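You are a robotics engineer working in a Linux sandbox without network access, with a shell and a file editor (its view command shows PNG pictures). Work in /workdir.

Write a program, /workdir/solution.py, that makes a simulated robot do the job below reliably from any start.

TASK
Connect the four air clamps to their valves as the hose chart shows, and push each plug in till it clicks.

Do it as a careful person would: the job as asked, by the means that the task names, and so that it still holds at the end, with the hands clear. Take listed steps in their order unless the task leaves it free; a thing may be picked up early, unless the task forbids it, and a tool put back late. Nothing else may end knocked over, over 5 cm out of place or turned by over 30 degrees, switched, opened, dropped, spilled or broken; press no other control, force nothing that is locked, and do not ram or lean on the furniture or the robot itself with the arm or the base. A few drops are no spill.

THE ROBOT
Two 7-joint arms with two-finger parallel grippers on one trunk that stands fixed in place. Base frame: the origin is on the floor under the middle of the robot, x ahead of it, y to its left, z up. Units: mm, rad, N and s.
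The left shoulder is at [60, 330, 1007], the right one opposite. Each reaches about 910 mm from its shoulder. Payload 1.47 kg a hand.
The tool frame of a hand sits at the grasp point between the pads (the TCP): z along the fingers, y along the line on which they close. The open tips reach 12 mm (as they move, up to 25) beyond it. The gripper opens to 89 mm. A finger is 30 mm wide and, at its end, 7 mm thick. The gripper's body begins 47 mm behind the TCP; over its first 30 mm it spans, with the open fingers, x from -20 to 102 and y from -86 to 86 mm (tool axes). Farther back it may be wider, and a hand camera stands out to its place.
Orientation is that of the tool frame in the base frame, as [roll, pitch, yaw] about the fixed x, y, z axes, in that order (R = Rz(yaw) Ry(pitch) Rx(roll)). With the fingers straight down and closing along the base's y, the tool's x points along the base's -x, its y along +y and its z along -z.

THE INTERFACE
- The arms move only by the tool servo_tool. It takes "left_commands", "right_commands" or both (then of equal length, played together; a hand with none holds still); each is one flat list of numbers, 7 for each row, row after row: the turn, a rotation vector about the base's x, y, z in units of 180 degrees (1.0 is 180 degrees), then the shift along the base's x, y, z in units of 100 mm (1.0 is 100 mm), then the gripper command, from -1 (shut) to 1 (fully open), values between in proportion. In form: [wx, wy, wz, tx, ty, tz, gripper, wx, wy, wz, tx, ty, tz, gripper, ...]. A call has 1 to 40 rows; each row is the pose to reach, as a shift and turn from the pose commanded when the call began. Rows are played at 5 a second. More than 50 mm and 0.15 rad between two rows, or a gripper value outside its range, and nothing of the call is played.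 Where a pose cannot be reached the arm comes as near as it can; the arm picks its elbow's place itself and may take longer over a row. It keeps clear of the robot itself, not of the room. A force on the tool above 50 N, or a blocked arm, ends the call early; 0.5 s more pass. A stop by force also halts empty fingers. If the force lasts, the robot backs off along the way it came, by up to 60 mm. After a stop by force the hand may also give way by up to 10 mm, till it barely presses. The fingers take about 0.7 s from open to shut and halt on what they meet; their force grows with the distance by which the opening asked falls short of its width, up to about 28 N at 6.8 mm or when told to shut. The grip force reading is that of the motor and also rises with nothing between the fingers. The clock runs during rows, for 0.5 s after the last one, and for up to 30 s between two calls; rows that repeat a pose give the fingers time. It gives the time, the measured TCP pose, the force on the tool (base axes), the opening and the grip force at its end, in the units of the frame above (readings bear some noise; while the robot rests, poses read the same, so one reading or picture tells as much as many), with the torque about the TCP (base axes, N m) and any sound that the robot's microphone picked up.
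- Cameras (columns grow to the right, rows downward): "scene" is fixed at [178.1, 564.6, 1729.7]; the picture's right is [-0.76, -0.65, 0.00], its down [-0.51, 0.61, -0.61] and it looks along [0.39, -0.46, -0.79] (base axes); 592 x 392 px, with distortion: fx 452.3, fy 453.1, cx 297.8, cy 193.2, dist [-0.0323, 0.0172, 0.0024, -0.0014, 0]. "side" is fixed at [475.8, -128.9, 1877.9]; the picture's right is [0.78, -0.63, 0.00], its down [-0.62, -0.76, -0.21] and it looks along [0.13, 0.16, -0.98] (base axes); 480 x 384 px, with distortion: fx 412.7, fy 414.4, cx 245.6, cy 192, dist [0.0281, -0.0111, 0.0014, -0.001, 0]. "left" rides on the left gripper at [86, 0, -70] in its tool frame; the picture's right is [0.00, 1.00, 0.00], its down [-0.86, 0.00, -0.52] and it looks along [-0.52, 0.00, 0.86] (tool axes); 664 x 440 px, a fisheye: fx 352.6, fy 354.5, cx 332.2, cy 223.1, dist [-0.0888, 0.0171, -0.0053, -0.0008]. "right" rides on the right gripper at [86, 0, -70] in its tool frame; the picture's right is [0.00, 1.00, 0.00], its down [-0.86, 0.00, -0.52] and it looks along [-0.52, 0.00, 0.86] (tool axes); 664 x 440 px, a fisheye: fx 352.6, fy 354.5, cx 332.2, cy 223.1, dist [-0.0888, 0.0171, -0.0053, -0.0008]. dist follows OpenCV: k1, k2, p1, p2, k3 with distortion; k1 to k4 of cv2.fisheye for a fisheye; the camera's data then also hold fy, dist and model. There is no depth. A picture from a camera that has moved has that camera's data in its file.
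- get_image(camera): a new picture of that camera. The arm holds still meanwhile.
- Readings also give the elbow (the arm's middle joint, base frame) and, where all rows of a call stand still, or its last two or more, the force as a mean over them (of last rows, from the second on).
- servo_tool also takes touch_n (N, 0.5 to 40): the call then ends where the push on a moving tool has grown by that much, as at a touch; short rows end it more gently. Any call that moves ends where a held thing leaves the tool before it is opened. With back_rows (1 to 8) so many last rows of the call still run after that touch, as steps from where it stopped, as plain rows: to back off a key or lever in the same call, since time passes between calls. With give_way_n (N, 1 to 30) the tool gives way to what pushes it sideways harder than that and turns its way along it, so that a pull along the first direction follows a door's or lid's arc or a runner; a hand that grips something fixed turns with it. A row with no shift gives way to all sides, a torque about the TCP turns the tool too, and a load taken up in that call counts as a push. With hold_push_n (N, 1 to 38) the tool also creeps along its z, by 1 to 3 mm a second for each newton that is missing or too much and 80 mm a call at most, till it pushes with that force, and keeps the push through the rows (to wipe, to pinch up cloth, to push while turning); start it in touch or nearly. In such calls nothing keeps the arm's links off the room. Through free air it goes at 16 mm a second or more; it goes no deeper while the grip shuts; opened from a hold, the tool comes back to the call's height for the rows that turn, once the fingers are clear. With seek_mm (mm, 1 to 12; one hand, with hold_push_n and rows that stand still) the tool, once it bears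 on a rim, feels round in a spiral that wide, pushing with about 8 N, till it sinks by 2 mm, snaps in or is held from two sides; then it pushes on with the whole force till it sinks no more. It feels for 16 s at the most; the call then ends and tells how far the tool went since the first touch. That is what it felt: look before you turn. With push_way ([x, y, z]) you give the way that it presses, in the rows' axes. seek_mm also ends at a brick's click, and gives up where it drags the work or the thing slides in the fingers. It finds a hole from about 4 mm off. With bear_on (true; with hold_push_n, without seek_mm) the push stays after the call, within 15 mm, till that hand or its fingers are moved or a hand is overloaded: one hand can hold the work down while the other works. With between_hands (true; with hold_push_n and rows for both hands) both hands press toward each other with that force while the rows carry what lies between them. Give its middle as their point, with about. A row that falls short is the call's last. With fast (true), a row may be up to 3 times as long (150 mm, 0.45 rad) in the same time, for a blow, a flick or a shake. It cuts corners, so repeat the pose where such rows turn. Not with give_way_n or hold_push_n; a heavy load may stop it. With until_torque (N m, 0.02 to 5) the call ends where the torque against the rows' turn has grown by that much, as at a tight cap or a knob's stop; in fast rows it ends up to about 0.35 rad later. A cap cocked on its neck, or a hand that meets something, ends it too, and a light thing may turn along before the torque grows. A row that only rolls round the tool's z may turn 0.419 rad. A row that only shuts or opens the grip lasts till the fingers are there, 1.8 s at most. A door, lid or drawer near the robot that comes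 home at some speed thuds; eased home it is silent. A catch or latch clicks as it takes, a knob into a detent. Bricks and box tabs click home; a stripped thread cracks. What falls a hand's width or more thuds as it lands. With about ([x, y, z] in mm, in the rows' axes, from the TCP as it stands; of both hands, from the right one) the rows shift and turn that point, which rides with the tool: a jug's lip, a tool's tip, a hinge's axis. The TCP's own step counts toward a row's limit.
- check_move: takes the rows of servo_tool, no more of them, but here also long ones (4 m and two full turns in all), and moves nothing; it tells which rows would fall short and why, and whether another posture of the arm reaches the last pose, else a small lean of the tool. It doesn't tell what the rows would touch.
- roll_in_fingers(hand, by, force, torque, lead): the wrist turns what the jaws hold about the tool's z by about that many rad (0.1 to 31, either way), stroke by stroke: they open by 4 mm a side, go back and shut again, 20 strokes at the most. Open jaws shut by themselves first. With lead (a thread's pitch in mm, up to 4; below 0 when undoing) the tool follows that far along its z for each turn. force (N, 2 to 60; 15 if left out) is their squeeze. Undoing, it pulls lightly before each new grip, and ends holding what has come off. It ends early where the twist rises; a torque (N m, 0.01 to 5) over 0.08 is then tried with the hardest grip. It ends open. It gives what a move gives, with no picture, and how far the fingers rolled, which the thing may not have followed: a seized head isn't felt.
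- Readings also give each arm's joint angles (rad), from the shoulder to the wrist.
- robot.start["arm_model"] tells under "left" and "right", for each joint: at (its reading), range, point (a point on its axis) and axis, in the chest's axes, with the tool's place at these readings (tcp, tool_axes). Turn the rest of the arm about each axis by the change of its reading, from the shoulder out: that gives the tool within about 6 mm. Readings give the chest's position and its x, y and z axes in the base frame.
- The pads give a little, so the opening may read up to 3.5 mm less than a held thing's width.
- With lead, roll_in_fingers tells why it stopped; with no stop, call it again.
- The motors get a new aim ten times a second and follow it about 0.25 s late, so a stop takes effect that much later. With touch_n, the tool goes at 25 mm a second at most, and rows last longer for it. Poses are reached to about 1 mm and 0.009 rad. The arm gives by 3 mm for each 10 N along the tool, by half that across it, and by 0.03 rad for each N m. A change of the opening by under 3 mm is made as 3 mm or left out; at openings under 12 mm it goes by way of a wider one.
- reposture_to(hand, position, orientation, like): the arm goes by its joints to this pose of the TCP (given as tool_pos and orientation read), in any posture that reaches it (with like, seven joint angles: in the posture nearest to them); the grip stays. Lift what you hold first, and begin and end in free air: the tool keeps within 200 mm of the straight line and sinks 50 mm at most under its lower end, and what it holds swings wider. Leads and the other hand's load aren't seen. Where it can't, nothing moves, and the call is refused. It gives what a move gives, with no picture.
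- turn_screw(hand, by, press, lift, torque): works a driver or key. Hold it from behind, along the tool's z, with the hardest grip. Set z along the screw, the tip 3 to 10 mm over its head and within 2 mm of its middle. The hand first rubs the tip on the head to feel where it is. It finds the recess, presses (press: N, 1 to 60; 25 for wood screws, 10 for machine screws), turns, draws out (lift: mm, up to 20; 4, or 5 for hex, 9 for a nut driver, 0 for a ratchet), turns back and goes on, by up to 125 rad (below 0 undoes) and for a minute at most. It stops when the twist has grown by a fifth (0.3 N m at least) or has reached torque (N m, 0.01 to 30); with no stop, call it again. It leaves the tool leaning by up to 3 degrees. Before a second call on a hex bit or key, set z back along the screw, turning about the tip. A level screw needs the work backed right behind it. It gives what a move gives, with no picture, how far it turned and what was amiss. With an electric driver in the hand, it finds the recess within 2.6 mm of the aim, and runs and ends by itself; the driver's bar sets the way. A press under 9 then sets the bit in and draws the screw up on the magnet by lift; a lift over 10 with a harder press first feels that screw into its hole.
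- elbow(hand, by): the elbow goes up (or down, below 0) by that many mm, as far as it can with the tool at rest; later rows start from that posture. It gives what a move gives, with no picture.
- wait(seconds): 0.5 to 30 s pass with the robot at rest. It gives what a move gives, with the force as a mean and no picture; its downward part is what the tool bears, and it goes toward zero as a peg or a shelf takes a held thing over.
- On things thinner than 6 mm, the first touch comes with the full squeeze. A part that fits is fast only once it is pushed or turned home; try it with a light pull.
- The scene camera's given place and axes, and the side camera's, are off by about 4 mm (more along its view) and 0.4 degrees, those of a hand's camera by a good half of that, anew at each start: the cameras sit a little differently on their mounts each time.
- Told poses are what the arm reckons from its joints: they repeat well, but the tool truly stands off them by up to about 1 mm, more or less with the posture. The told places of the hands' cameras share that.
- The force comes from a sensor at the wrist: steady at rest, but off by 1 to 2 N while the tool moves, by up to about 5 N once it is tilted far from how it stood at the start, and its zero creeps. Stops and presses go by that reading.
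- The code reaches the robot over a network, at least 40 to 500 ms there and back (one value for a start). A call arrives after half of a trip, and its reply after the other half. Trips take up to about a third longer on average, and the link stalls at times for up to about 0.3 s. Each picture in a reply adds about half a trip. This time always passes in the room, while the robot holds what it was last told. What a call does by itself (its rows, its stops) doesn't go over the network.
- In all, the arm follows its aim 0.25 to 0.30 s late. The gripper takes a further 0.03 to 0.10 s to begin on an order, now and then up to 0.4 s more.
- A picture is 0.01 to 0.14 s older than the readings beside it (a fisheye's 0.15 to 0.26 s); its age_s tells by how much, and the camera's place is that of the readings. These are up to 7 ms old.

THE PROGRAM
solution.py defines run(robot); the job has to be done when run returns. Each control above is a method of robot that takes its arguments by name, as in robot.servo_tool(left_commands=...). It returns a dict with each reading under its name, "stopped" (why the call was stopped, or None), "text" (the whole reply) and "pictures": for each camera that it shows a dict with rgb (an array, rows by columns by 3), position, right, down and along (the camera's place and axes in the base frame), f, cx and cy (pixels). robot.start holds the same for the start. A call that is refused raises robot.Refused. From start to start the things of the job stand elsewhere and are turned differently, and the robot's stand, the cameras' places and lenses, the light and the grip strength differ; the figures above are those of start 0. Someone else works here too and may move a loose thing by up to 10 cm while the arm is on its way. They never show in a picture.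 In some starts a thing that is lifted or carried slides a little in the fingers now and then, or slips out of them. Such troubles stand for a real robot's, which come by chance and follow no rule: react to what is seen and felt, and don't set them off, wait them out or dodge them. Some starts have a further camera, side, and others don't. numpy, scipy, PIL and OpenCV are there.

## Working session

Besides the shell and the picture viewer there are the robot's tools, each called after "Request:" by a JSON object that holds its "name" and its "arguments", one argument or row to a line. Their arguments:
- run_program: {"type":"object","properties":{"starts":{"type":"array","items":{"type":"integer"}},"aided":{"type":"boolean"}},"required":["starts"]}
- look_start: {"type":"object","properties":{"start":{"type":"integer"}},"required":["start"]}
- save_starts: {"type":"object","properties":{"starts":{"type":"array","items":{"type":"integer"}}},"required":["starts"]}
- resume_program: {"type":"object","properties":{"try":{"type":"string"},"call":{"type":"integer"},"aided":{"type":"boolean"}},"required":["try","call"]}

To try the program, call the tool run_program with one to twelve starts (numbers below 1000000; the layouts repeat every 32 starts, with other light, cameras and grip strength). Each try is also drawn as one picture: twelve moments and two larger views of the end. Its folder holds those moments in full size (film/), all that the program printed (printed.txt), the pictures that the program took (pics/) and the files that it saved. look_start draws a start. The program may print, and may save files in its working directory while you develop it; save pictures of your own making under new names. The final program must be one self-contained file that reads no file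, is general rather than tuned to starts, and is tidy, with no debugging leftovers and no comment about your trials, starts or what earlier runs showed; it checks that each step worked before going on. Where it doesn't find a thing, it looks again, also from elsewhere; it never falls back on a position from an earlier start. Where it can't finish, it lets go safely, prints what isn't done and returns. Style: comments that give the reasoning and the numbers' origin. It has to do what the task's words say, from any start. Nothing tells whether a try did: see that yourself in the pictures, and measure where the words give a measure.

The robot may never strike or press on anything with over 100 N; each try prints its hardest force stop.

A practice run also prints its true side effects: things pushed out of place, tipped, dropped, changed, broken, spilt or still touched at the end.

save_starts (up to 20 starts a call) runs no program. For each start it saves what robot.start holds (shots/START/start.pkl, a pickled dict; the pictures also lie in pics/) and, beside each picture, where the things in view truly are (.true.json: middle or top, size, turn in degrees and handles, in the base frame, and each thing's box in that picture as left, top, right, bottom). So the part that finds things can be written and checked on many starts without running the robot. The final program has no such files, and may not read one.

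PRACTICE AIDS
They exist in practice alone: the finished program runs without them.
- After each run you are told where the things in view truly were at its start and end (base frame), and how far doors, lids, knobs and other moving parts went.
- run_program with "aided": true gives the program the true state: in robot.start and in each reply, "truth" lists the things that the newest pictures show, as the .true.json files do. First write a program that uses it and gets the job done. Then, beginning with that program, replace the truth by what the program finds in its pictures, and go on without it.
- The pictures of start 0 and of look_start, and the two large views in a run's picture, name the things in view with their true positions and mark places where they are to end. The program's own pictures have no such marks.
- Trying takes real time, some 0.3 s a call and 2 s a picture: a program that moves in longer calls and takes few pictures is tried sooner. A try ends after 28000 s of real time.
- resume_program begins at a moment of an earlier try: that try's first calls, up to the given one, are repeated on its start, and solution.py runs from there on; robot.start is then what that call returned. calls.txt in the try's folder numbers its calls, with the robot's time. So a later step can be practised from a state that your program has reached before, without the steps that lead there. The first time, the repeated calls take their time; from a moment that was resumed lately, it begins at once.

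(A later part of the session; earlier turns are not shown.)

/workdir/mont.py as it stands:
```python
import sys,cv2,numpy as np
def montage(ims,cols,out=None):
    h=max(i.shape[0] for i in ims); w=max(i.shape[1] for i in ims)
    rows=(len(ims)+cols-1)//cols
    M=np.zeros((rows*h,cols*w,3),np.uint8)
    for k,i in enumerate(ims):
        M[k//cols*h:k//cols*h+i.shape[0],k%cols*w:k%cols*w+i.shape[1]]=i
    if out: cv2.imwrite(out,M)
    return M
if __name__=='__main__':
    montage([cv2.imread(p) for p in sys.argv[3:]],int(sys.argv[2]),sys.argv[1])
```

Request:
{"name": "run_program", "arguments": {
  "starts": [300,301,302,303,304,305,306,307,308,309,310,311]
}}

```text
start 300: the program ran to its end; ended at 1761 s after 1176 calls; force stops 0; side effects: none; picture: runs/052_start300/film.png
truly, at the start (base frame, mm): blue hose middle [641.0, 351.0, 743.0]; blue hose plug middle [625.0, 245.0, 746.0], turned 73.0 degrees; blue hose plug middle [589.0, 257.0, 746.0], turned 64.0 degrees; yellow hose middle [539.0, -370.0, 743.0]; yellow hose plug middle [604.0, -284.0, 746.0], turned 63.0 degrees; yellow hose plug middle [570.0, -267.0, 746.0], turned 63.0 degrees; blue hose middle [723.0, -386.0, 743.0]; blue hose plug middle [698.0, -281.0, 746.0], turned 114.0 degrees; blue hose plug middle [663.0, -297.0, 746.0], turned 113.0 degrees; yellow hose middle [707.0, 352.0, 743.0]; yellow hose plug middle [706.0, 245.0, 746.0], turned 52.0 degrees; yellow hose plug middle [669.0, 252.0, 746.0], turned 37.0 degrees; blue hose middle [803.0, 208.0, 743.0]; blue hose plug middle [834.0, 103.0, 746.0], turned 97.0 degrees; blue hose plug middle [797.0, 108.0, 746.0], turned 73.0 degrees; yellow hose middle [760.0, -220.0, 743.0]
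truly, at the end (base frame, mm): blue hose middle [699.0, 46.0, 813.0]; blue hose plug middle [625.0, 118.0, 806.0], turned -160.0 degrees; blue hose plug middle [712.0, -42.0, 806.0], turned 129.0 degrees; yellow hose middle [695.0, -88.0, 812.0]; yellow hose plug middle [624.0, -159.0, 807.0], turned -6.0 degrees; yellow hose plug middle [712.0, 2.0, 806.0], turned 49.0 degrees; blue hose middle [703.0, -59.0, 818.0]; blue hose plug middle [624.0, -122.0, 806.0], turned -11.0 degrees; blue hose plug middle [712.0, 38.0, 806.0], turned 43.0 degrees; yellow hose middle [705.0, 17.0, 814.0]; yellow hose plug middle [625.0, 81.0, 807.0], turned -173.0 degrees; yellow hose plug middle [712.0, -78.0, 806.0], turned 127.0 degrees; blue hose middle [646.0, 95.0, 831.0]; blue hose plug middle [712.0, 118.0, 806.0], turned -166.0 degrees; blue hose plug middle [625.0, 37.0, 806.0], turned -176.0 degrees; yellow hose middle [705.0, -82.0, 849.0]

start 301: the program ran to its end; ended at 1674 s after 1196 calls; force stops 0; side effects: none; picture: runs/052_start301/film.png
truly, at the start (base frame, mm): blue hose middle [555.0, 297.0, 743.0]; blue hose plug middle [619.0, 211.0, 746.0], turned 117.0 degrees; blue hose plug middle [585.0, 194.0, 746.0], turned 116.0 degrees; yellow hose middle [529.0, -368.0, 743.0]; yellow hose plug middle [592.0, -282.0, 746.0], turned 64.0 degrees; yellow hose plug middle [558.0, -265.0, 746.0], turned 64.0 degrees; blue hose middle [683.0, -369.0, 743.0]; blue hose plug middle [685.0, -266.0, 746.0], turned 38.0 degrees; blue hose plug middle [648.0, -266.0, 746.0], turned 109.0 degrees; yellow hose middle [688.0, 323.0, 743.0]; yellow hose plug middle [704.0, 217.0, 746.0], turned 88.0 degrees; yellow hose plug middle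 [666.0, 218.0, 746.0], turned 88.0 degrees; blue hose middle [786.0, 196.0, 743.0]; blue hose plug middle [823.0, 92.0, 746.0], turned 98.0 degrees; blue hose plug middle [785.0, 93.0, 746.0], turned 81.0 degrees; yellow hose middle [809.0, -283.0, 747.0]
truly, at the end (base frame, mm): blue hose middle [674.0, 37.0, 816.0]; blue hose plug middle [624.0, 118.0, 807.0], turned -176.0 degrees; blue hose plug middle [712.0, -42.0, 806.0], turned 131.0 degrees; yellow hose middle [695.0, -83.0, 824.0]; yellow hose plug middle [624.0, -159.0, 806.0], turned 4.0 degrees; yellow hose plug middle [712.0, 2.0, 806.0], turned 53.0 degrees; blue hose middle [707.0, -64.0, 814.0]; blue hose plug middle [712.0, 37.0, 806.0], turned -69.0 degrees; blue hose plug middle [625.0, -122.0, 806.0], turned -34.0 degrees; yellow hose middle [690.0, 2.0, 820.0]; yellow hose plug middle [624.0, 82.0, 806.0], turned -170.0 degrees; yellow hose plug middle [712.0, -78.0, 806.0], turned 129.0 degrees; blue hose middle [704.0, 79.0, 871.0]; blue hose plug middle [712.0, 118.0, 806.0], turned -161.0 degrees; blue hose plug middle [625.0, 38.0, 806.0], turned 155.0 degrees; yellow hose middle [706.0, -79.0, 849.0]

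start 302: the program ran to its end; ended at 2181 s after 1255 calls; force stops 0; side effects: none; picture: runs/052_start302/film.png
truly, at the start (base frame, mm): blue hose middle [557.0, 338.0, 743.0]; blue hose plug middle [584.0, 234.0, 746.0], turned 94.0 degrees; blue hose plug middle [546.0, 231.0, 746.0], turned 94.0 degrees; yellow hose middle [592.0, -373.0, 743.0]; yellow hose plug middle [626.0, -271.0, 746.0], turned 81.0 degrees; yellow hose plug middle [588.0, -266.0, 746.0], turned 81.0 degrees; blue hose middle [684.0, -337.0, 743.0]; blue hose plug middle [706.0, -232.0, 746.0], turned 77.0 degrees; blue hose plug middle [668.0, -232.0, 746.0], turned 47.0 degrees; yellow hose middle [654.0, 327.0, 743.0]; yellow hose plug middle [686.0, 224.0, 746.0], turned 96.0 degrees; yellow hose plug middle [648.0, 220.0, 746.0], turned 97.0 degrees; blue hose middle [782.0, 299.0, 743.0]; blue hose plug middle [767.0, 193.0, 746.0], turned 107.0 degrees; blue hose plug middle [731.0, 205.0, 746.0], turned 46.0 degrees; yellow hose middle [736.0, -400.0, 743.0]
truly, at the end (base frame, mm): blue hose middle [677.0, 35.0, 819.0]; blue hose plug middle [624.0, 118.0, 806.0], turned -178.0 degrees; blue hose plug middle [712.0, -43.0, 806.0], turned 153.0 degrees; yellow hose middle [706.0, -82.0, 855.0]; yellow hose plug middle [712.0, -158.0, 806.0], turned 14.0 degrees; yellow hose plug middle [624.0, -78.0, 806.0], turned 53.0 degrees; blue hose middle [704.0, -58.0, 815.0]; blue hose plug middle [624.0, -122.0, 806.0], turned -5.0 degrees; blue hose plug middle [712.0, 38.0, 806.0], turned 26.0 degrees; yellow hose middle [681.0, 0.0, 811.0]; yellow hose plug middle [625.0, 82.0, 806.0], turned -173.0 degrees; yellow hose plug middle [712.0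, -78.0, 806.0], turned 151.0 degrees; blue hose middle [712.0, 50.0, 849.0]; blue hose plug middle [712.0, 118.0, 806.0], turned -159.0 degrees; blue hose plug middle [625.0, 38.0, 806.0], turned 130.0 degrees; yellow hose middle [693.0, -87.0, 814.0]

start 303: the program ran to its end; ended at 1767 s after 1208 calls; force stops 0; side effects: none; picture: runs/052_start303/film.png
truly, at the start (base frame, mm): blue hose middle [577.0, 333.0, 743.0]; blue hose plug middle [564.0, 226.0, 746.0], turned 73.0 degrees; blue hose plug middle [528.0, 237.0, 746.0], turned 73.0 degrees; yellow hose middle [609.0, -375.0, 743.0]; yellow hose plug middle [598.0, -275.0, 746.0], turned 24.0 degrees; yellow hose plug middle [564.0, -272.0, 746.0], turned 35.0 degrees; blue hose middle [657.0, -367.0, 743.0]; blue hose plug middle [690.0, -260.0, 746.0], turned 125.0 degrees; blue hose plug middle [653.0, -265.0, 746.0], turned -164.0 degrees; yellow hose middle [695.0, 330.0, 743.0]; yellow hose plug middle [690.0, 223.0, 746.0], turned 77.0 degrees; yellow hose plug middle [652.0, 232.0, 746.0], turned 77.0 degrees; blue hose middle [830.0, 220.0, 743.0]; blue hose plug middle [823.0, 113.0, 746.0], turned 61.0 degrees; blue hose plug middle [786.0, 122.0, 746.0], turned 63.0 degrees; yellow hose middle [807.0, -273.0, 746.0]
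truly, at the end (base frame, mm): blue hose middle [694.0, 45.0, 813.0]; blue hose plug middle [625.0, 118.0, 806.0], turned -161.0 degrees; blue hose plug middle [712.0, -42.0, 806.0], turned 129.0 degrees; yellow hose middle [698.0, -102.0, 822.0]; yellow hose plug middle [625.0, -158.0, 806.0], turned -173.0 degrees; yellow hose plug middle [712.0, 2.0, 806.0], turned 26.0 degrees; blue hose middle [674.0, -40.0, 808.0]; blue hose plug middle [624.0, -123.0, 806.0], turned 5.0 degrees; blue hose plug middle [712.0, 38.0, 806.0], turned 52.0 degrees; yellow hose middle [673.0, 1.0, 814.0]; yellow hose plug middle [624.0, 82.0, 806.0], turned -166.0 degrees; yellow hose plug middle [712.0, -78.0, 806.0], turned 154.0 degrees; blue hose middle [692.0, 58.0, 893.0]; blue hose plug middle [712.0, 118.0, 806.0], turned -166.0 degrees; blue hose plug middle [625.0, 38.0, 806.0], turned 133.0 degrees; yellow hose middle [623.0, -145.0, 821.0]

start 304: the program ran to its end; ended at 1931 s after 1249 calls; force stops 0; side effects: none; picture: runs/052_start304/film.png
truly, at the start (base frame, mm): blue hose middle [551.0, 325.0, 743.0]; blue hose plug middle [579.0, 221.0, 746.0], turned 95.0 degrees; blue hose plug middle [542.0, 218.0, 746.0], turned 95.0 degrees; yellow hose middle [554.0, -375.0, 743.0]; yellow hose plug middle [562.0, -268.0, 746.0], turned 96.0 degrees; yellow hose plug middle [524.0, -273.0, 746.0], turned 96.0 degrees; blue hose middle [657.0, -372.0, 743.0]; blue hose plug middle [702.0, -275.0, 746.0], turned 75.0 degrees; blue hose plug middle [665.0, -266.0, 746.0], turned 75.0 degrees; yellow hose middle [664.0, 305.0, 743.0]; yellow hose plug middle [664.0, 198.0, 746.0], turned 79.0 degrees; yellow hose plug middle [627.0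, 205.0, 746.0], turned 79.0 degrees; blue hose middle [814.0, 202.0, 743.0]; blue hose plug middle [814.0, 93.0, 746.0], turned 86.0 degrees; blue hose plug middle [781.0, 112.0, 746.0], turned 39.0 degrees; yellow hose middle [791.0, -225.0, 743.0]
truly, at the end (base frame, mm): blue hose middle [693.0, 46.0, 814.0]; blue hose plug middle [625.0, 118.0, 806.0], turned -156.0 degrees; blue hose plug middle [712.0, -42.0, 806.0], turned 131.0 degrees; yellow hose middle [697.0, -86.0, 813.0]; yellow hose plug middle [624.0, -158.0, 807.0], turned -5.0 degrees; yellow hose plug middle [712.0, 2.0, 806.0], turned 51.0 degrees; blue hose middle [698.0, -59.0, 820.0]; blue hose plug middle [624.0, -122.0, 807.0], turned -15.0 degrees; blue hose plug middle [712.0, 38.0, 806.0], turned 46.0 degrees; yellow hose middle [687.0, 0.0, 807.0]; yellow hose plug middle [624.0, 82.0, 806.0], turned -168.0 degrees; yellow hose plug middle [712.0, -78.0, 806.0], turned 125.0 degrees; blue hose middle [716.0, 75.0, 869.0]; blue hose plug middle [625.0, 38.0, 806.0], turned -119.0 degrees; blue hose plug middle [712.0, 118.0, 806.0], turned 163.0 degrees; yellow hose middle [709.0, -88.0, 843.0]

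start 305: the program ran to its end; ended at 2139 s after 1612 calls; force stops 0; side effects: none; picture: runs/052_start305/film.png
truly, at the start (base frame, mm): blue hose middle [603.0, 318.0, 743.0]; blue hose plug middle [621.0, 212.0, 746.0], turned 90.0 degrees; blue hose plug middle [583.0, 213.0, 746.0], turned 89.0 degrees; yellow hose middle [566.0, -352.0, 743.0]; yellow hose plug middle [585.0, -247.0, 746.0], turned 89.0 degrees; yellow hose plug middle [547.0, -246.0, 746.0], turned 89.0 degrees; blue hose middle [671.0, -404.0, 743.0]; blue hose plug middle [698.0, -300.0, 746.0], turned 86.0 degrees; blue hose plug middle [660.0, -297.0, 746.0], turned 86.0 degrees; yellow hose middle [664.0, 335.0, 743.0]; yellow hose plug middle [699.0, 234.0, 746.0], turned 98.0 degrees; yellow hose plug middle [661.0, 228.0, 746.0], turned 99.0 degrees; blue hose middle [840.0, 259.0, 744.0]; blue hose plug middle [841.0, 150.0, 746.0], turned 36.0 degrees; blue hose plug middle [805.0, 159.0, 746.0], turned 48.0 degrees; yellow hose middle [828.0, -278.0, 743.0]
truly, at the end (base frame, mm): blue hose middle [676.0, 37.0, 823.0]; blue hose plug middle [624.0, 118.0, 807.0], turned -174.0 degrees; blue hose plug middle [712.0, -42.0, 806.0], turned 136.0 degrees; yellow hose middle [696.0, -87.0, 814.0]; yellow hose plug middle [625.0, -159.0, 806.0], turned -26.0 degrees; yellow hose plug middle [712.0, 2.0, 806.0], turned 26.0 degrees; blue hose middle [703.0, -58.0, 817.0]; blue hose plug middle [624.0, -122.0, 807.0], turned -6.0 degrees; blue hose plug middle [712.0, 38.0, 806.0], turned 28.0 degrees; yellow hose middle [681.0, -3.0, 812.0]; yellow hose plug middle [624.0, 82.0, 807.0], turned 170.0 degrees; yellow hose plug middle [712.0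, -78.0, 806.0], turned 137.0 degrees; blue hose middle [674.0, 116.0, 812.0]; blue hose plug middle [712.0, 118.0, 806.0], turned -145.0 degrees; blue hose plug middle [625.0, 38.0, 806.0], turned 100.0 degrees; yellow hose middle [671.0, -158.0, 827.0]
trying again: the fingers shut to 7.7 mm, which is not one hose
trying again: the plug did not go in

start 306: the program ran to its end; ended at 2017 s after 1499 calls; force stops 0; side effects: none; picture: runs/052_start306/film.png
truly, at the start (base frame, mm): blue hose middle [592.0, 422.0, 743.0]; blue hose plug middle [615.0, 317.0, 746.0], turned 92.0 degrees; blue hose plug middle [577.0, 316.0, 746.0], turned 92.0 degrees; yellow hose middle [567.0, -272.0, 743.0]; yellow hose plug middle [589.0, -168.0, 746.0], turned 88.0 degrees; yellow hose plug middle [551.0, -167.0, 746.0], turned 88.0 degrees; blue hose middle [705.0, -304.0, 743.0]; blue hose plug middle [692.0, -198.0, 746.0], turned 107.0 degrees; blue hose plug middle [656.0, -209.0, 746.0], turned 107.0 degrees; yellow hose middle [677.0, 429.0, 743.0]; yellow hose plug middle [689.0, 323.0, 746.0], turned 86.0 degrees; yellow hose plug middle [651.0, 325.0, 746.0], turned 86.0 degrees; blue hose middle [808.0, 354.0, 743.0]; blue hose plug middle [845.0, 253.0, 746.0], turned 71.0 degrees; blue hose plug middle [807.0, 246.0, 746.0], turned 81.0 degrees; yellow hose middle [782.0, -227.0, 743.0]
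truly, at the end (base frame, mm): blue hose middle [696.0, 145.0, 813.0]; blue hose plug middle [625.0, 218.0, 806.0], turned -179.0 degrees; blue hose plug middle [712.0, 58.0, 806.0], turned 126.0 degrees; yellow hose middle [691.0, -2.0, 893.0]; yellow hose plug middle [712.0, -58.0, 806.0], turned -13.0 degrees; yellow hose plug middle [625.0, 22.0, 806.0], turned 55.0 degrees; blue hose middle [679.0, 59.0, 809.0]; blue hose plug middle [624.0, -23.0, 807.0], turned -5.0 degrees; blue hose plug middle [712.0, 138.0, 806.0], turned 54.0 degrees; yellow hose middle [707.0, 116.0, 815.0]; yellow hose plug middle [625.0, 182.0, 806.0], turned -156.0 degrees; yellow hose plug middle [712.0, 22.0, 806.0], turned 122.0 degrees; blue hose middle [715.0, 145.0, 850.0]; blue hose plug middle [712.0, 218.0, 806.0], turned -168.0 degrees; blue hose plug middle [625.0, 138.0, 806.0], turned 95.0 degrees; yellow hose middle [689.0, 10.0, 813.0]
trying again: the plug did not go in

start 307: the program ran to its end; ended at 1946 s after 1419 calls; force stops 0; side effects: none; picture: runs/052_start307/film.png
truly, at the start (base frame, mm): blue hose middle [558.0, 295.0, 743.0]; blue hose plug middle [586.0, 191.0, 746.0], turned 95.0 degrees; blue hose plug middle [548.0, 188.0, 746.0], turned 94.0 degrees; yellow hose middle [549.0, -361.0, 743.0]; yellow hose plug middle [579.0, -258.0, 746.0], turned 83.0 degrees; yellow hose plug middle [541.0, -254.0, 746.0], turned 84.0 degrees; blue hose middle [740.0, -229.0, 745.0]; blue hose plug middle [814.0, -155.0, 746.0], turned 131.0 degrees; blue hose plug middle [776.0, -156.0, 746.0], turned 173.0 degrees; yellow hose middle [813.0, 241.0, 743.0]; yellow hose plug middle [815.0, 132.0, 746.0], turned 74.0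 degrees; yellow hose plug middle [778.0, 141.0, 746.0], turned 69.0 degrees; blue hose middle [704.0, 310.0, 743.0]; blue hose plug middle [717.0, 204.0, 746.0], turned 87.0 degrees; blue hose plug middle [679.0, 206.0, 746.0], turned 86.0 degrees; yellow hose middle [733.0, -407.0, 743.0]
truly, at the end (base frame, mm): blue hose middle [700.0, 39.0, 853.0]; blue hose plug middle [712.0, 118.0, 806.0], turned -160.0 degrees; blue hose plug middle [625.0, 38.0, 806.0], turned 121.0 degrees; yellow hose middle [686.0, -90.0, 815.0]; yellow hose plug middle [624.0, -158.0, 806.0], turned -7.0 degrees; yellow hose plug middle [712.0, 2.0, 806.0], turned 41.0 degrees; blue hose middle [668.0, -38.0, 828.0]; blue hose plug middle [624.0, -122.0, 806.0], turned -32.0 degrees; blue hose plug middle [712.0, 38.0, 806.0], turned -8.0 degrees; yellow hose middle [698.0, 69.0, 877.0]; yellow hose plug middle [712.0, 82.0, 806.0], turned -168.0 degrees; yellow hose plug middle [625.0, 2.0, 806.0], turned 123.0 degrees; blue hose middle [698.0, 45.0, 813.0]; blue hose plug middle [625.0, 118.0, 806.0], turned -168.0 degrees; blue hose plug middle [712.0, -42.0, 806.0], turned 128.0 degrees; yellow hose middle [693.0, -99.0, 890.0]

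start 308: the program ran to its end; ended at 1921 s after 1277 calls; force stops 0; side effects: none; picture: runs/052_start308/film.png
truly, at the start (base frame, mm): blue hose middle [593.0, 296.0, 743.0]; blue hose plug middle [629.0, 195.0, 746.0], turned 95.0 degrees; blue hose plug middle [590.0, 188.0, 746.0], turned 86.0 degrees; yellow hose middle [578.0, -429.0, 743.0]; yellow hose plug middle [561.0, -323.0, 746.0], turned 109.0 degrees; yellow hose plug middle [525.0, -335.0, 746.0], turned 109.0 degrees; blue hose middle [670.0, -415.0, 743.0]; blue hose plug middle [700.0, -313.0, 746.0], turned 84.0 degrees; blue hose plug middle [663.0, -309.0, 746.0], turned 83.0 degrees; yellow hose middle [685.0, 311.0, 750.0]; yellow hose plug middle [704.0, 200.0, 746.0], turned 8.0 degrees; yellow hose plug middle [662.0, 213.0, 746.0], turned -6.0 degrees; blue hose middle [838.0, 141.0, 743.0]; blue hose plug middle [834.0, 34.0, 746.0], turned 87.0 degrees; blue hose plug middle [797.0, 42.0, 746.0], turned 76.0 degrees; yellow hose middle [776.0, -344.0, 743.0]
truly, at the end (base frame, mm): blue hose middle [674.0, -11.0, 817.0]; blue hose plug middle [624.0, 68.0, 807.0], turned -169.0 degrees; blue hose plug middle [712.0, -92.0, 806.0], turned 128.0 degrees; yellow hose middle [699.0, -136.0, 812.0]; yellow hose plug middle [625.0, -208.0, 806.0], turned -11.0 degrees; yellow hose plug middle [712.0, -48.0, 806.0], turned 39.0 degrees; blue hose middle [704.0, -109.0, 816.0]; blue hose plug middle [624.0, -173.0, 806.0], turned -5.0 degrees; blue hose plug middle [712.0, -12.0, 806.0], turned 35.0 degrees; yellow hose middle [688.0, -40.0, 824.0]; yellow hose plug middle [624.0, 32.0, 807.0], turned -125.0 degrees; yellow hose plug middle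 [712.0, -128.0, 806.0], turned 138.0 degrees; blue hose middle [692.0, 20.0, 891.0]; blue hose plug middle [712.0, 68.0, 806.0], turned -157.0 degrees; blue hose plug middle [625.0, -13.0, 806.0], turned 125.0 degrees; yellow hose middle [705.0, -168.0, 836.0]

start 309: the program ran to its end; ended at 1967 s after 1365 calls; force stops 0; side effects: none; picture: runs/052_start309/film.png
truly, at the start (base frame, mm): blue hose middle [622.0, 294.0, 743.0]; blue hose plug middle [613.0, 187.0, 746.0], turned 75.0 degrees; blue hose plug middle [576.0, 197.0, 746.0], turned 75.0 degrees; yellow hose middle [584.0, -396.0, 743.0]; yellow hose plug middle [590.0, -289.0, 746.0], turned 97.0 degrees; yellow hose plug middle [552.0, -294.0, 746.0], turned 97.0 degrees; blue hose middle [648.0, -446.0, 743.0]; blue hose plug middle [677.0, -343.0, 746.0], turned 85.0 degrees; blue hose plug middle [639.0, -339.0, 746.0], turned 84.0 degrees; yellow hose middle [706.0, 281.0, 743.0]; yellow hose plug middle [699.0, 174.0, 746.0], turned 75.0 degrees; yellow hose plug middle [662.0, 183.0, 746.0], turned 114.0 degrees; blue hose middle [761.0, 148.0, 743.0]; blue hose plug middle [824.0, 61.0, 746.0], turned 114.0 degrees; blue hose plug middle [790.0, 44.0, 746.0], turned 115.0 degrees; yellow hose middle [780.0, -438.0, 743.0]
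truly, at the end (base frame, mm): blue hose middle [705.0, -6.0, 811.0]; blue hose plug middle [625.0, 68.0, 806.0], turned -172.0 degrees; blue hose plug middle [712.0, -92.0, 806.0], turned 97.0 degrees; yellow hose middle [694.0, -142.0, 825.0]; yellow hose plug middle [624.0, -208.0, 807.0], turned -31.0 degrees; yellow hose plug middle [712.0, -48.0, 806.0], turned 47.0 degrees; blue hose middle [706.0, -108.0, 820.0]; blue hose plug middle [625.0, -172.0, 806.0], turned -10.0 degrees; blue hose plug middle [712.0, -12.0, 806.0], turned 30.0 degrees; yellow hose middle [705.0, -39.0, 822.0]; yellow hose plug middle [625.0, 32.0, 807.0], turned 178.0 degrees; yellow hose plug middle [712.0, -128.0, 807.0], turned 95.0 degrees; blue hose middle [697.0, -13.0, 848.0]; blue hose plug middle [712.0, 68.0, 806.0], turned -159.0 degrees; blue hose plug middle [625.0, -12.0, 806.0], turned 97.0 degrees; yellow hose middle [712.0, -179.0, 863.0]

start 310: the program ran to its end; ended at 2147 s after 1209 calls; force stops 0; side effects: none; picture: runs/052_start310/film.png
truly, at the start (base frame, mm): blue hose middle [613.0, 332.0, 743.0]; blue hose plug middle [633.0, 226.0, 746.0], turned 90.0 degrees; blue hose plug middle [595.0, 226.0, 746.0], turned 90.0 degrees; yellow hose middle [516.0, -345.0, 743.0]; yellow hose plug middle [584.0, -262.0, 746.0], turned 60.0 degrees; yellow hose plug middle [551.0, -243.0, 746.0], turned 60.0 degrees; blue hose middle [655.0, -393.0, 743.0]; blue hose plug middle [698.0, -295.0, 746.0], turned 76.0 degrees; blue hose plug middle [661.0, -286.0, 746.0], turned 76.0 degrees; yellow hose middle [677.0, 319.0, 743.0]; yellow hose plug middle [706.0, 216.0, 746.0], turned 95.0 degrees; yellow hose plug middle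 [669.0, 212.0, 746.0], turned 95.0 degrees; blue hose middle [764.0, 317.0, 743.0]; blue hose plug middle [777.0, 210.0, 746.0], turned 87.0 degrees; blue hose plug middle [739.0, 212.0, 746.0], turned 87.0 degrees; yellow hose middle [754.0, -342.0, 743.0]
truly, at the end (base frame, mm): blue hose middle [696.0, 45.0, 812.0]; blue hose plug middle [625.0, 118.0, 806.0], turned -166.0 degrees; blue hose plug middle [712.0, -42.0, 806.0], turned 151.0 degrees; yellow hose middle [691.0, -101.0, 893.0]; yellow hose plug middle [711.0, -158.0, 806.0], turned -12.0 degrees; yellow hose plug middle [625.0, -78.0, 806.0], turned 47.0 degrees; blue hose middle [704.0, -59.0, 816.0]; blue hose plug middle [624.0, -122.0, 807.0], turned -35.0 degrees; blue hose plug middle [712.0, 38.0, 807.0], turned 52.0 degrees; yellow hose middle [689.0, 2.0, 820.0]; yellow hose plug middle [625.0, 82.0, 806.0], turned 172.0 degrees; yellow hose plug middle [712.0, -78.0, 807.0], turned 152.0 degrees; blue hose middle [669.0, 121.0, 821.0]; blue hose plug middle [712.0, 118.0, 806.0], turned -137.0 degrees; blue hose plug middle [625.0, 38.0, 806.0], turned 125.0 degrees; yellow hose middle [688.0, -89.0, 813.0]

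start 311: the program ran to its end; ended at 1945 s after 1420 calls; force stops 0; side effects: none; picture: runs/052_start311/film.png
truly, at the start (base frame, mm): blue hose middle [559.0, 305.0, 743.0]; blue hose plug middle [609.0, 210.0, 746.0], turned 108.0 degrees; blue hose plug middle [573.0, 199.0, 746.0], turned 107.0 degrees; yellow hose middle [598.0, -386.0, 750.0]; yellow hose plug middle [575.0, -285.0, 746.0], turned 18.0 degrees; yellow hose plug middle [531.0, -298.0, 746.0], turned 30.0 degrees; blue hose middle [622.0, -343.0, 744.0]; blue hose plug middle [682.0, -255.0, 746.0], turned 149.0 degrees; blue hose plug middle [647.0, -240.0, 746.0], turned 141.0 degrees; yellow hose middle [681.0, 340.0, 743.0]; yellow hose plug middle [696.0, 234.0, 746.0], turned 87.0 degrees; yellow hose plug middle [658.0, 235.0, 746.0], turned 87.0 degrees; blue hose middle [797.0, 201.0, 743.0]; blue hose plug middle [847.0, 106.0, 746.0], turned 108.0 degrees; blue hose plug middle [810.0, 95.0, 746.0], turned 107.0 degrees; yellow hose middle [844.0, -271.0, 743.0]
truly, at the end (base frame, mm): blue hose middle [670.0, 36.0, 820.0]; blue hose plug middle [624.0, 118.0, 806.0], turned -173.0 degrees; blue hose plug middle [712.0, -42.0, 806.0], turned 154.0 degrees; yellow hose middle [704.0, -99.0, 817.0]; yellow hose plug middle [625.0, -158.0, 806.0], turned 168.0 degrees; yellow hose plug middle [712.0, 2.0, 806.0], turned 26.0 degrees; blue hose middle [705.0, -61.0, 811.0]; blue hose plug middle [625.0, -122.0, 806.0], turned -5.0 degrees; blue hose plug middle [712.0, 38.0, 806.0], turned 24.0 degrees; yellow hose middle [686.0, 11.0, 823.0]; yellow hose plug middle [624.0, 82.0, 806.0], turned -159.0 degrees; yellow hose plug middle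 [712.0, -78.0, 806.0], turned 144.0 degrees; blue hose middle [691.0, 60.0, 893.0]; blue hose plug middle [712.0, 118.0, 806.0], turned -165.0 degrees; blue hose plug middle [625.0, 38.0, 806.0], turned 108.0 degrees; yellow hose middle [717.0, -108.0, 840.0]
```

```bash
cd /workdir; ls runs/052_start300 runs/052_start300/film; ls runs/052_start300/pics | tail -6; cat runs/052_start30*/printed.txt runs/052_start31*/printed.txt | head; python3 - <<'EOF'
import glob,cv2
from mont import montage
for k,ss in enumerate((range(300,306),range(306,312))):
    ims=[]
    for s in ss:
        f=sorted(glob.glob(f'runs/052_start{s}/pics/*.png'))[-1]
        im=cv2.imread(f)[60:340,130:540]; im=cv2.resize(im,None,fx=1.45,fy=1.45,interpolation=cv2.INTER_CUBIC); cv2.putText(im,str(s),(5,22),0,.7,(0,0,255),2); ims.append(im)
    montage(ims,3,f'v/end{k}.png')
EOF
```

```text
runs/052_start300:
calls.txt
film
film.png
pics
printed.txt
solution.py

runs/052_start300/film:
00_0s.png
01_46s.png
02_101s.png
03_159s.png
04_252s.png
05_386s.png
06_624s.png
07_775s.png
08_955s.png
09_1180s.png
10_1459s.png
11_1761s.png
978_left.json
978_left.png
981_left.json
981_left.png
990_left.json
990_left.png
trying again: the fingers shut to 7.7 mm, which is not one hose
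trying again: the plug did not go in
trying again: the plug did not go in
```

View /workdir/v/end0.png

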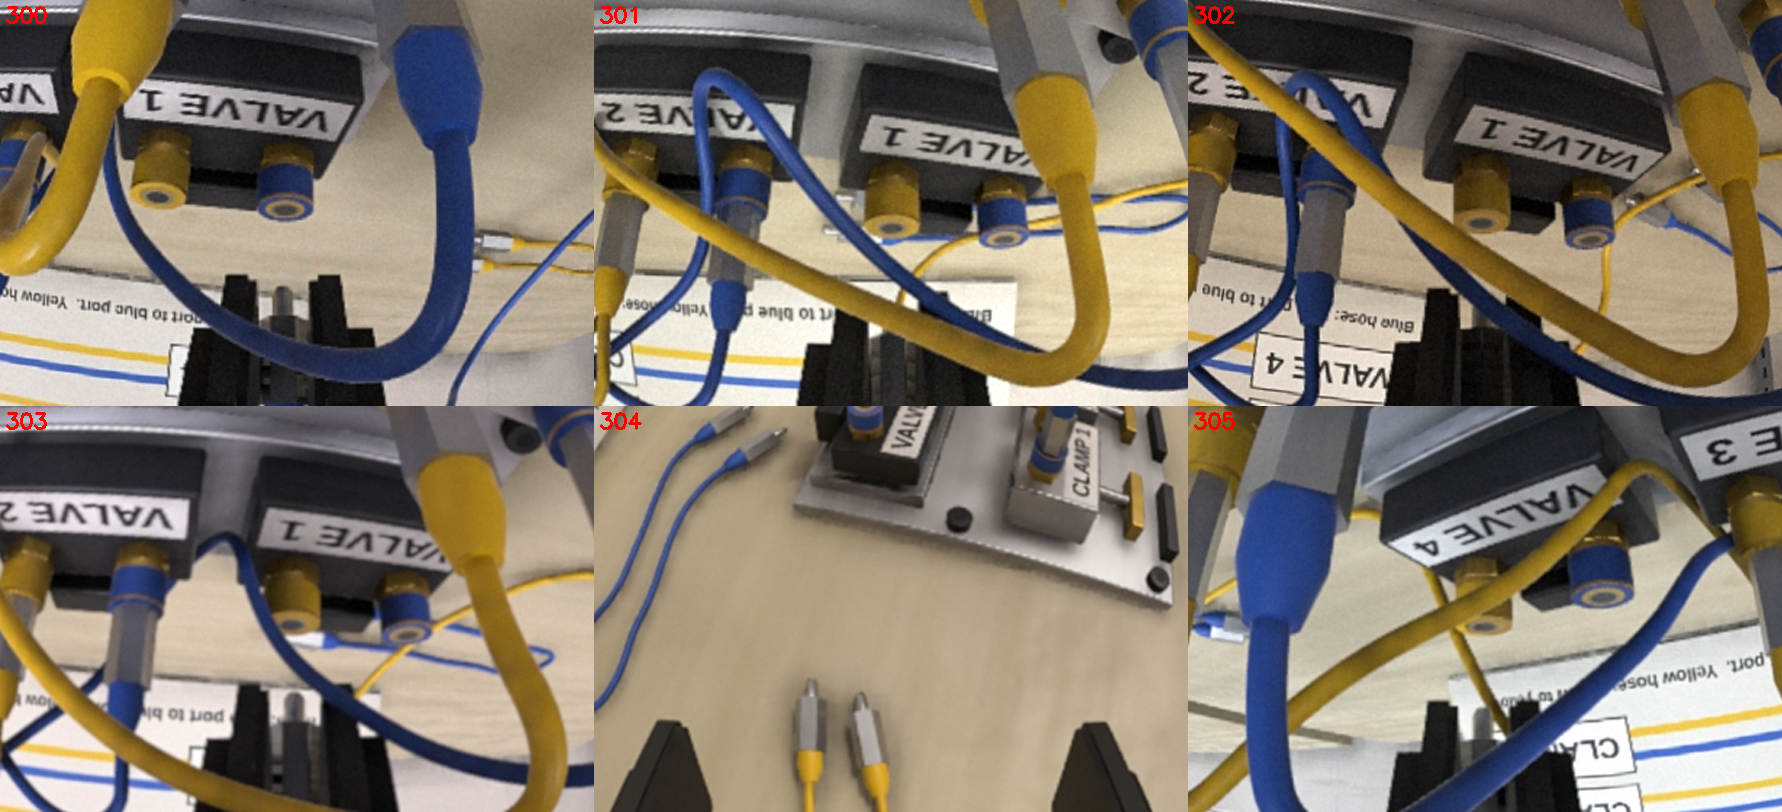

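View /workdir/v/end1.png

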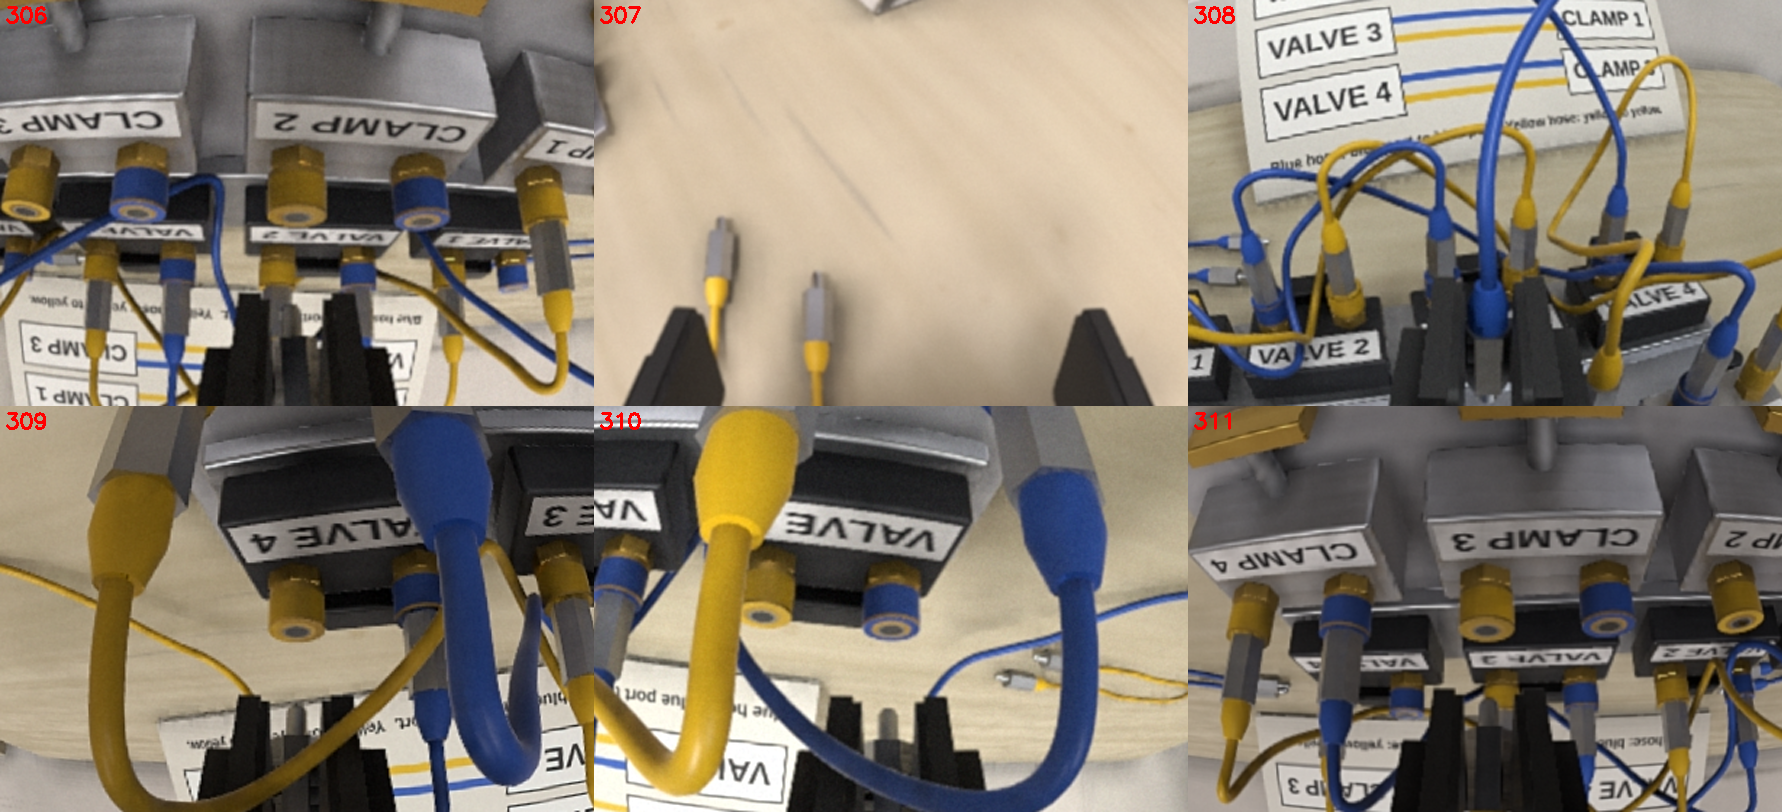

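View /workdir/runs/052_start305/film.png

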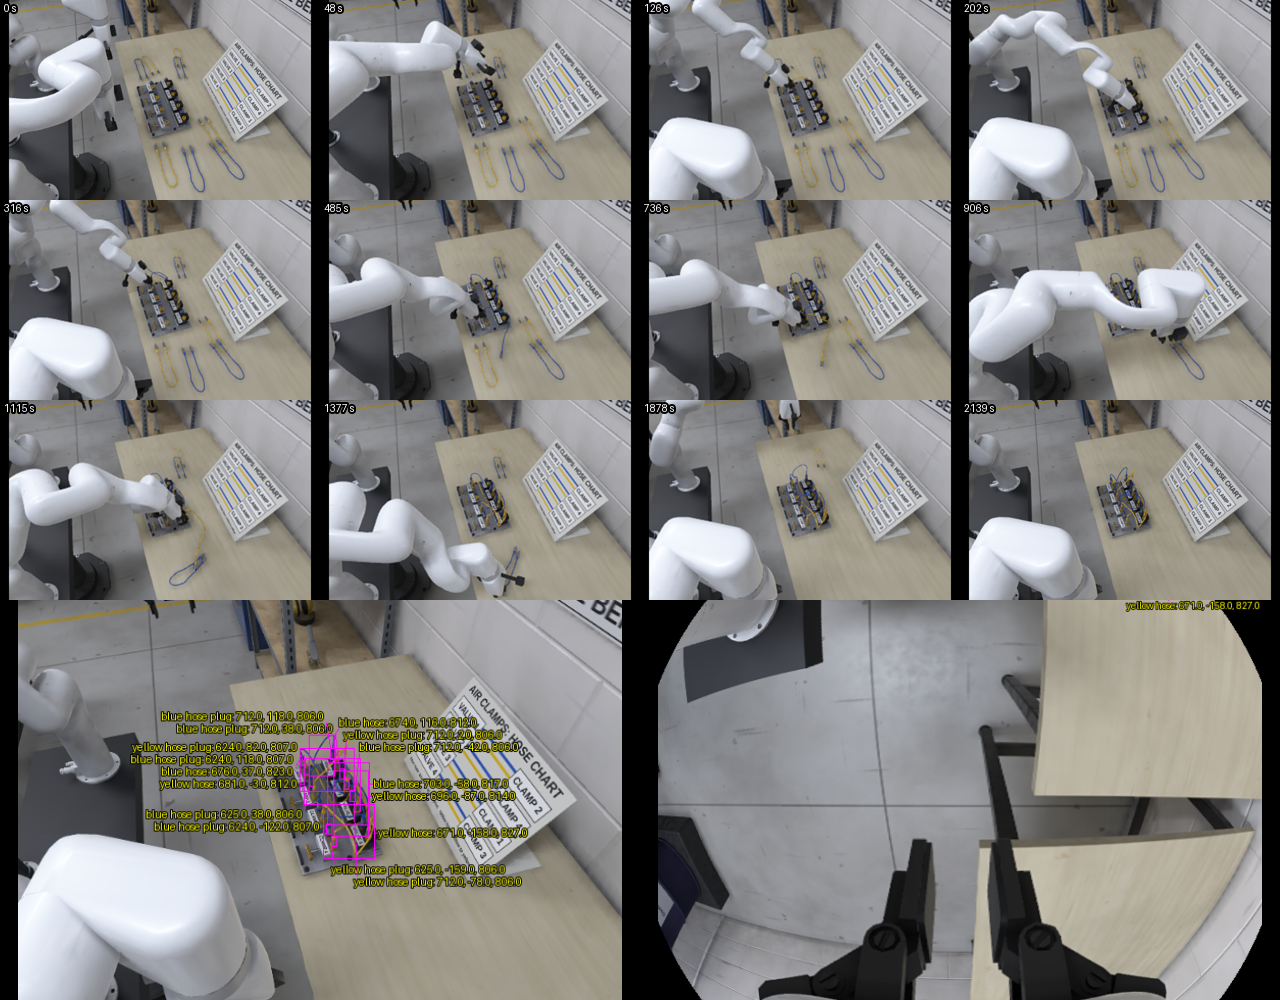

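```bash
cd /workdir && python3 - <<'EOF'
import glob,cv2,os
from mont import montage
for k,ss in enumerate((range(300,306),range(306,312))):
    ims=[]
    for s in ss:
        f=sorted(glob.glob(f'runs/052_start{s}/pics/*.png'),key=lambda f:int(os.path.basename(f).split('_')[0]))[-3]
        im=cv2.imread(f)[50:330,110:555]; im=cv2.resize(im,None,fx=1.4,fy=1.4,interpolation=cv2.INTER_CUBIC); cv2.putText(im,str(s)+' '+os.path.basename(f),(5,22),0,.6,(0,0,255),2); ims.append(im)
    montage(ims,3,f'v/end{k}.png')
EOF
```

```text
(no output)
```

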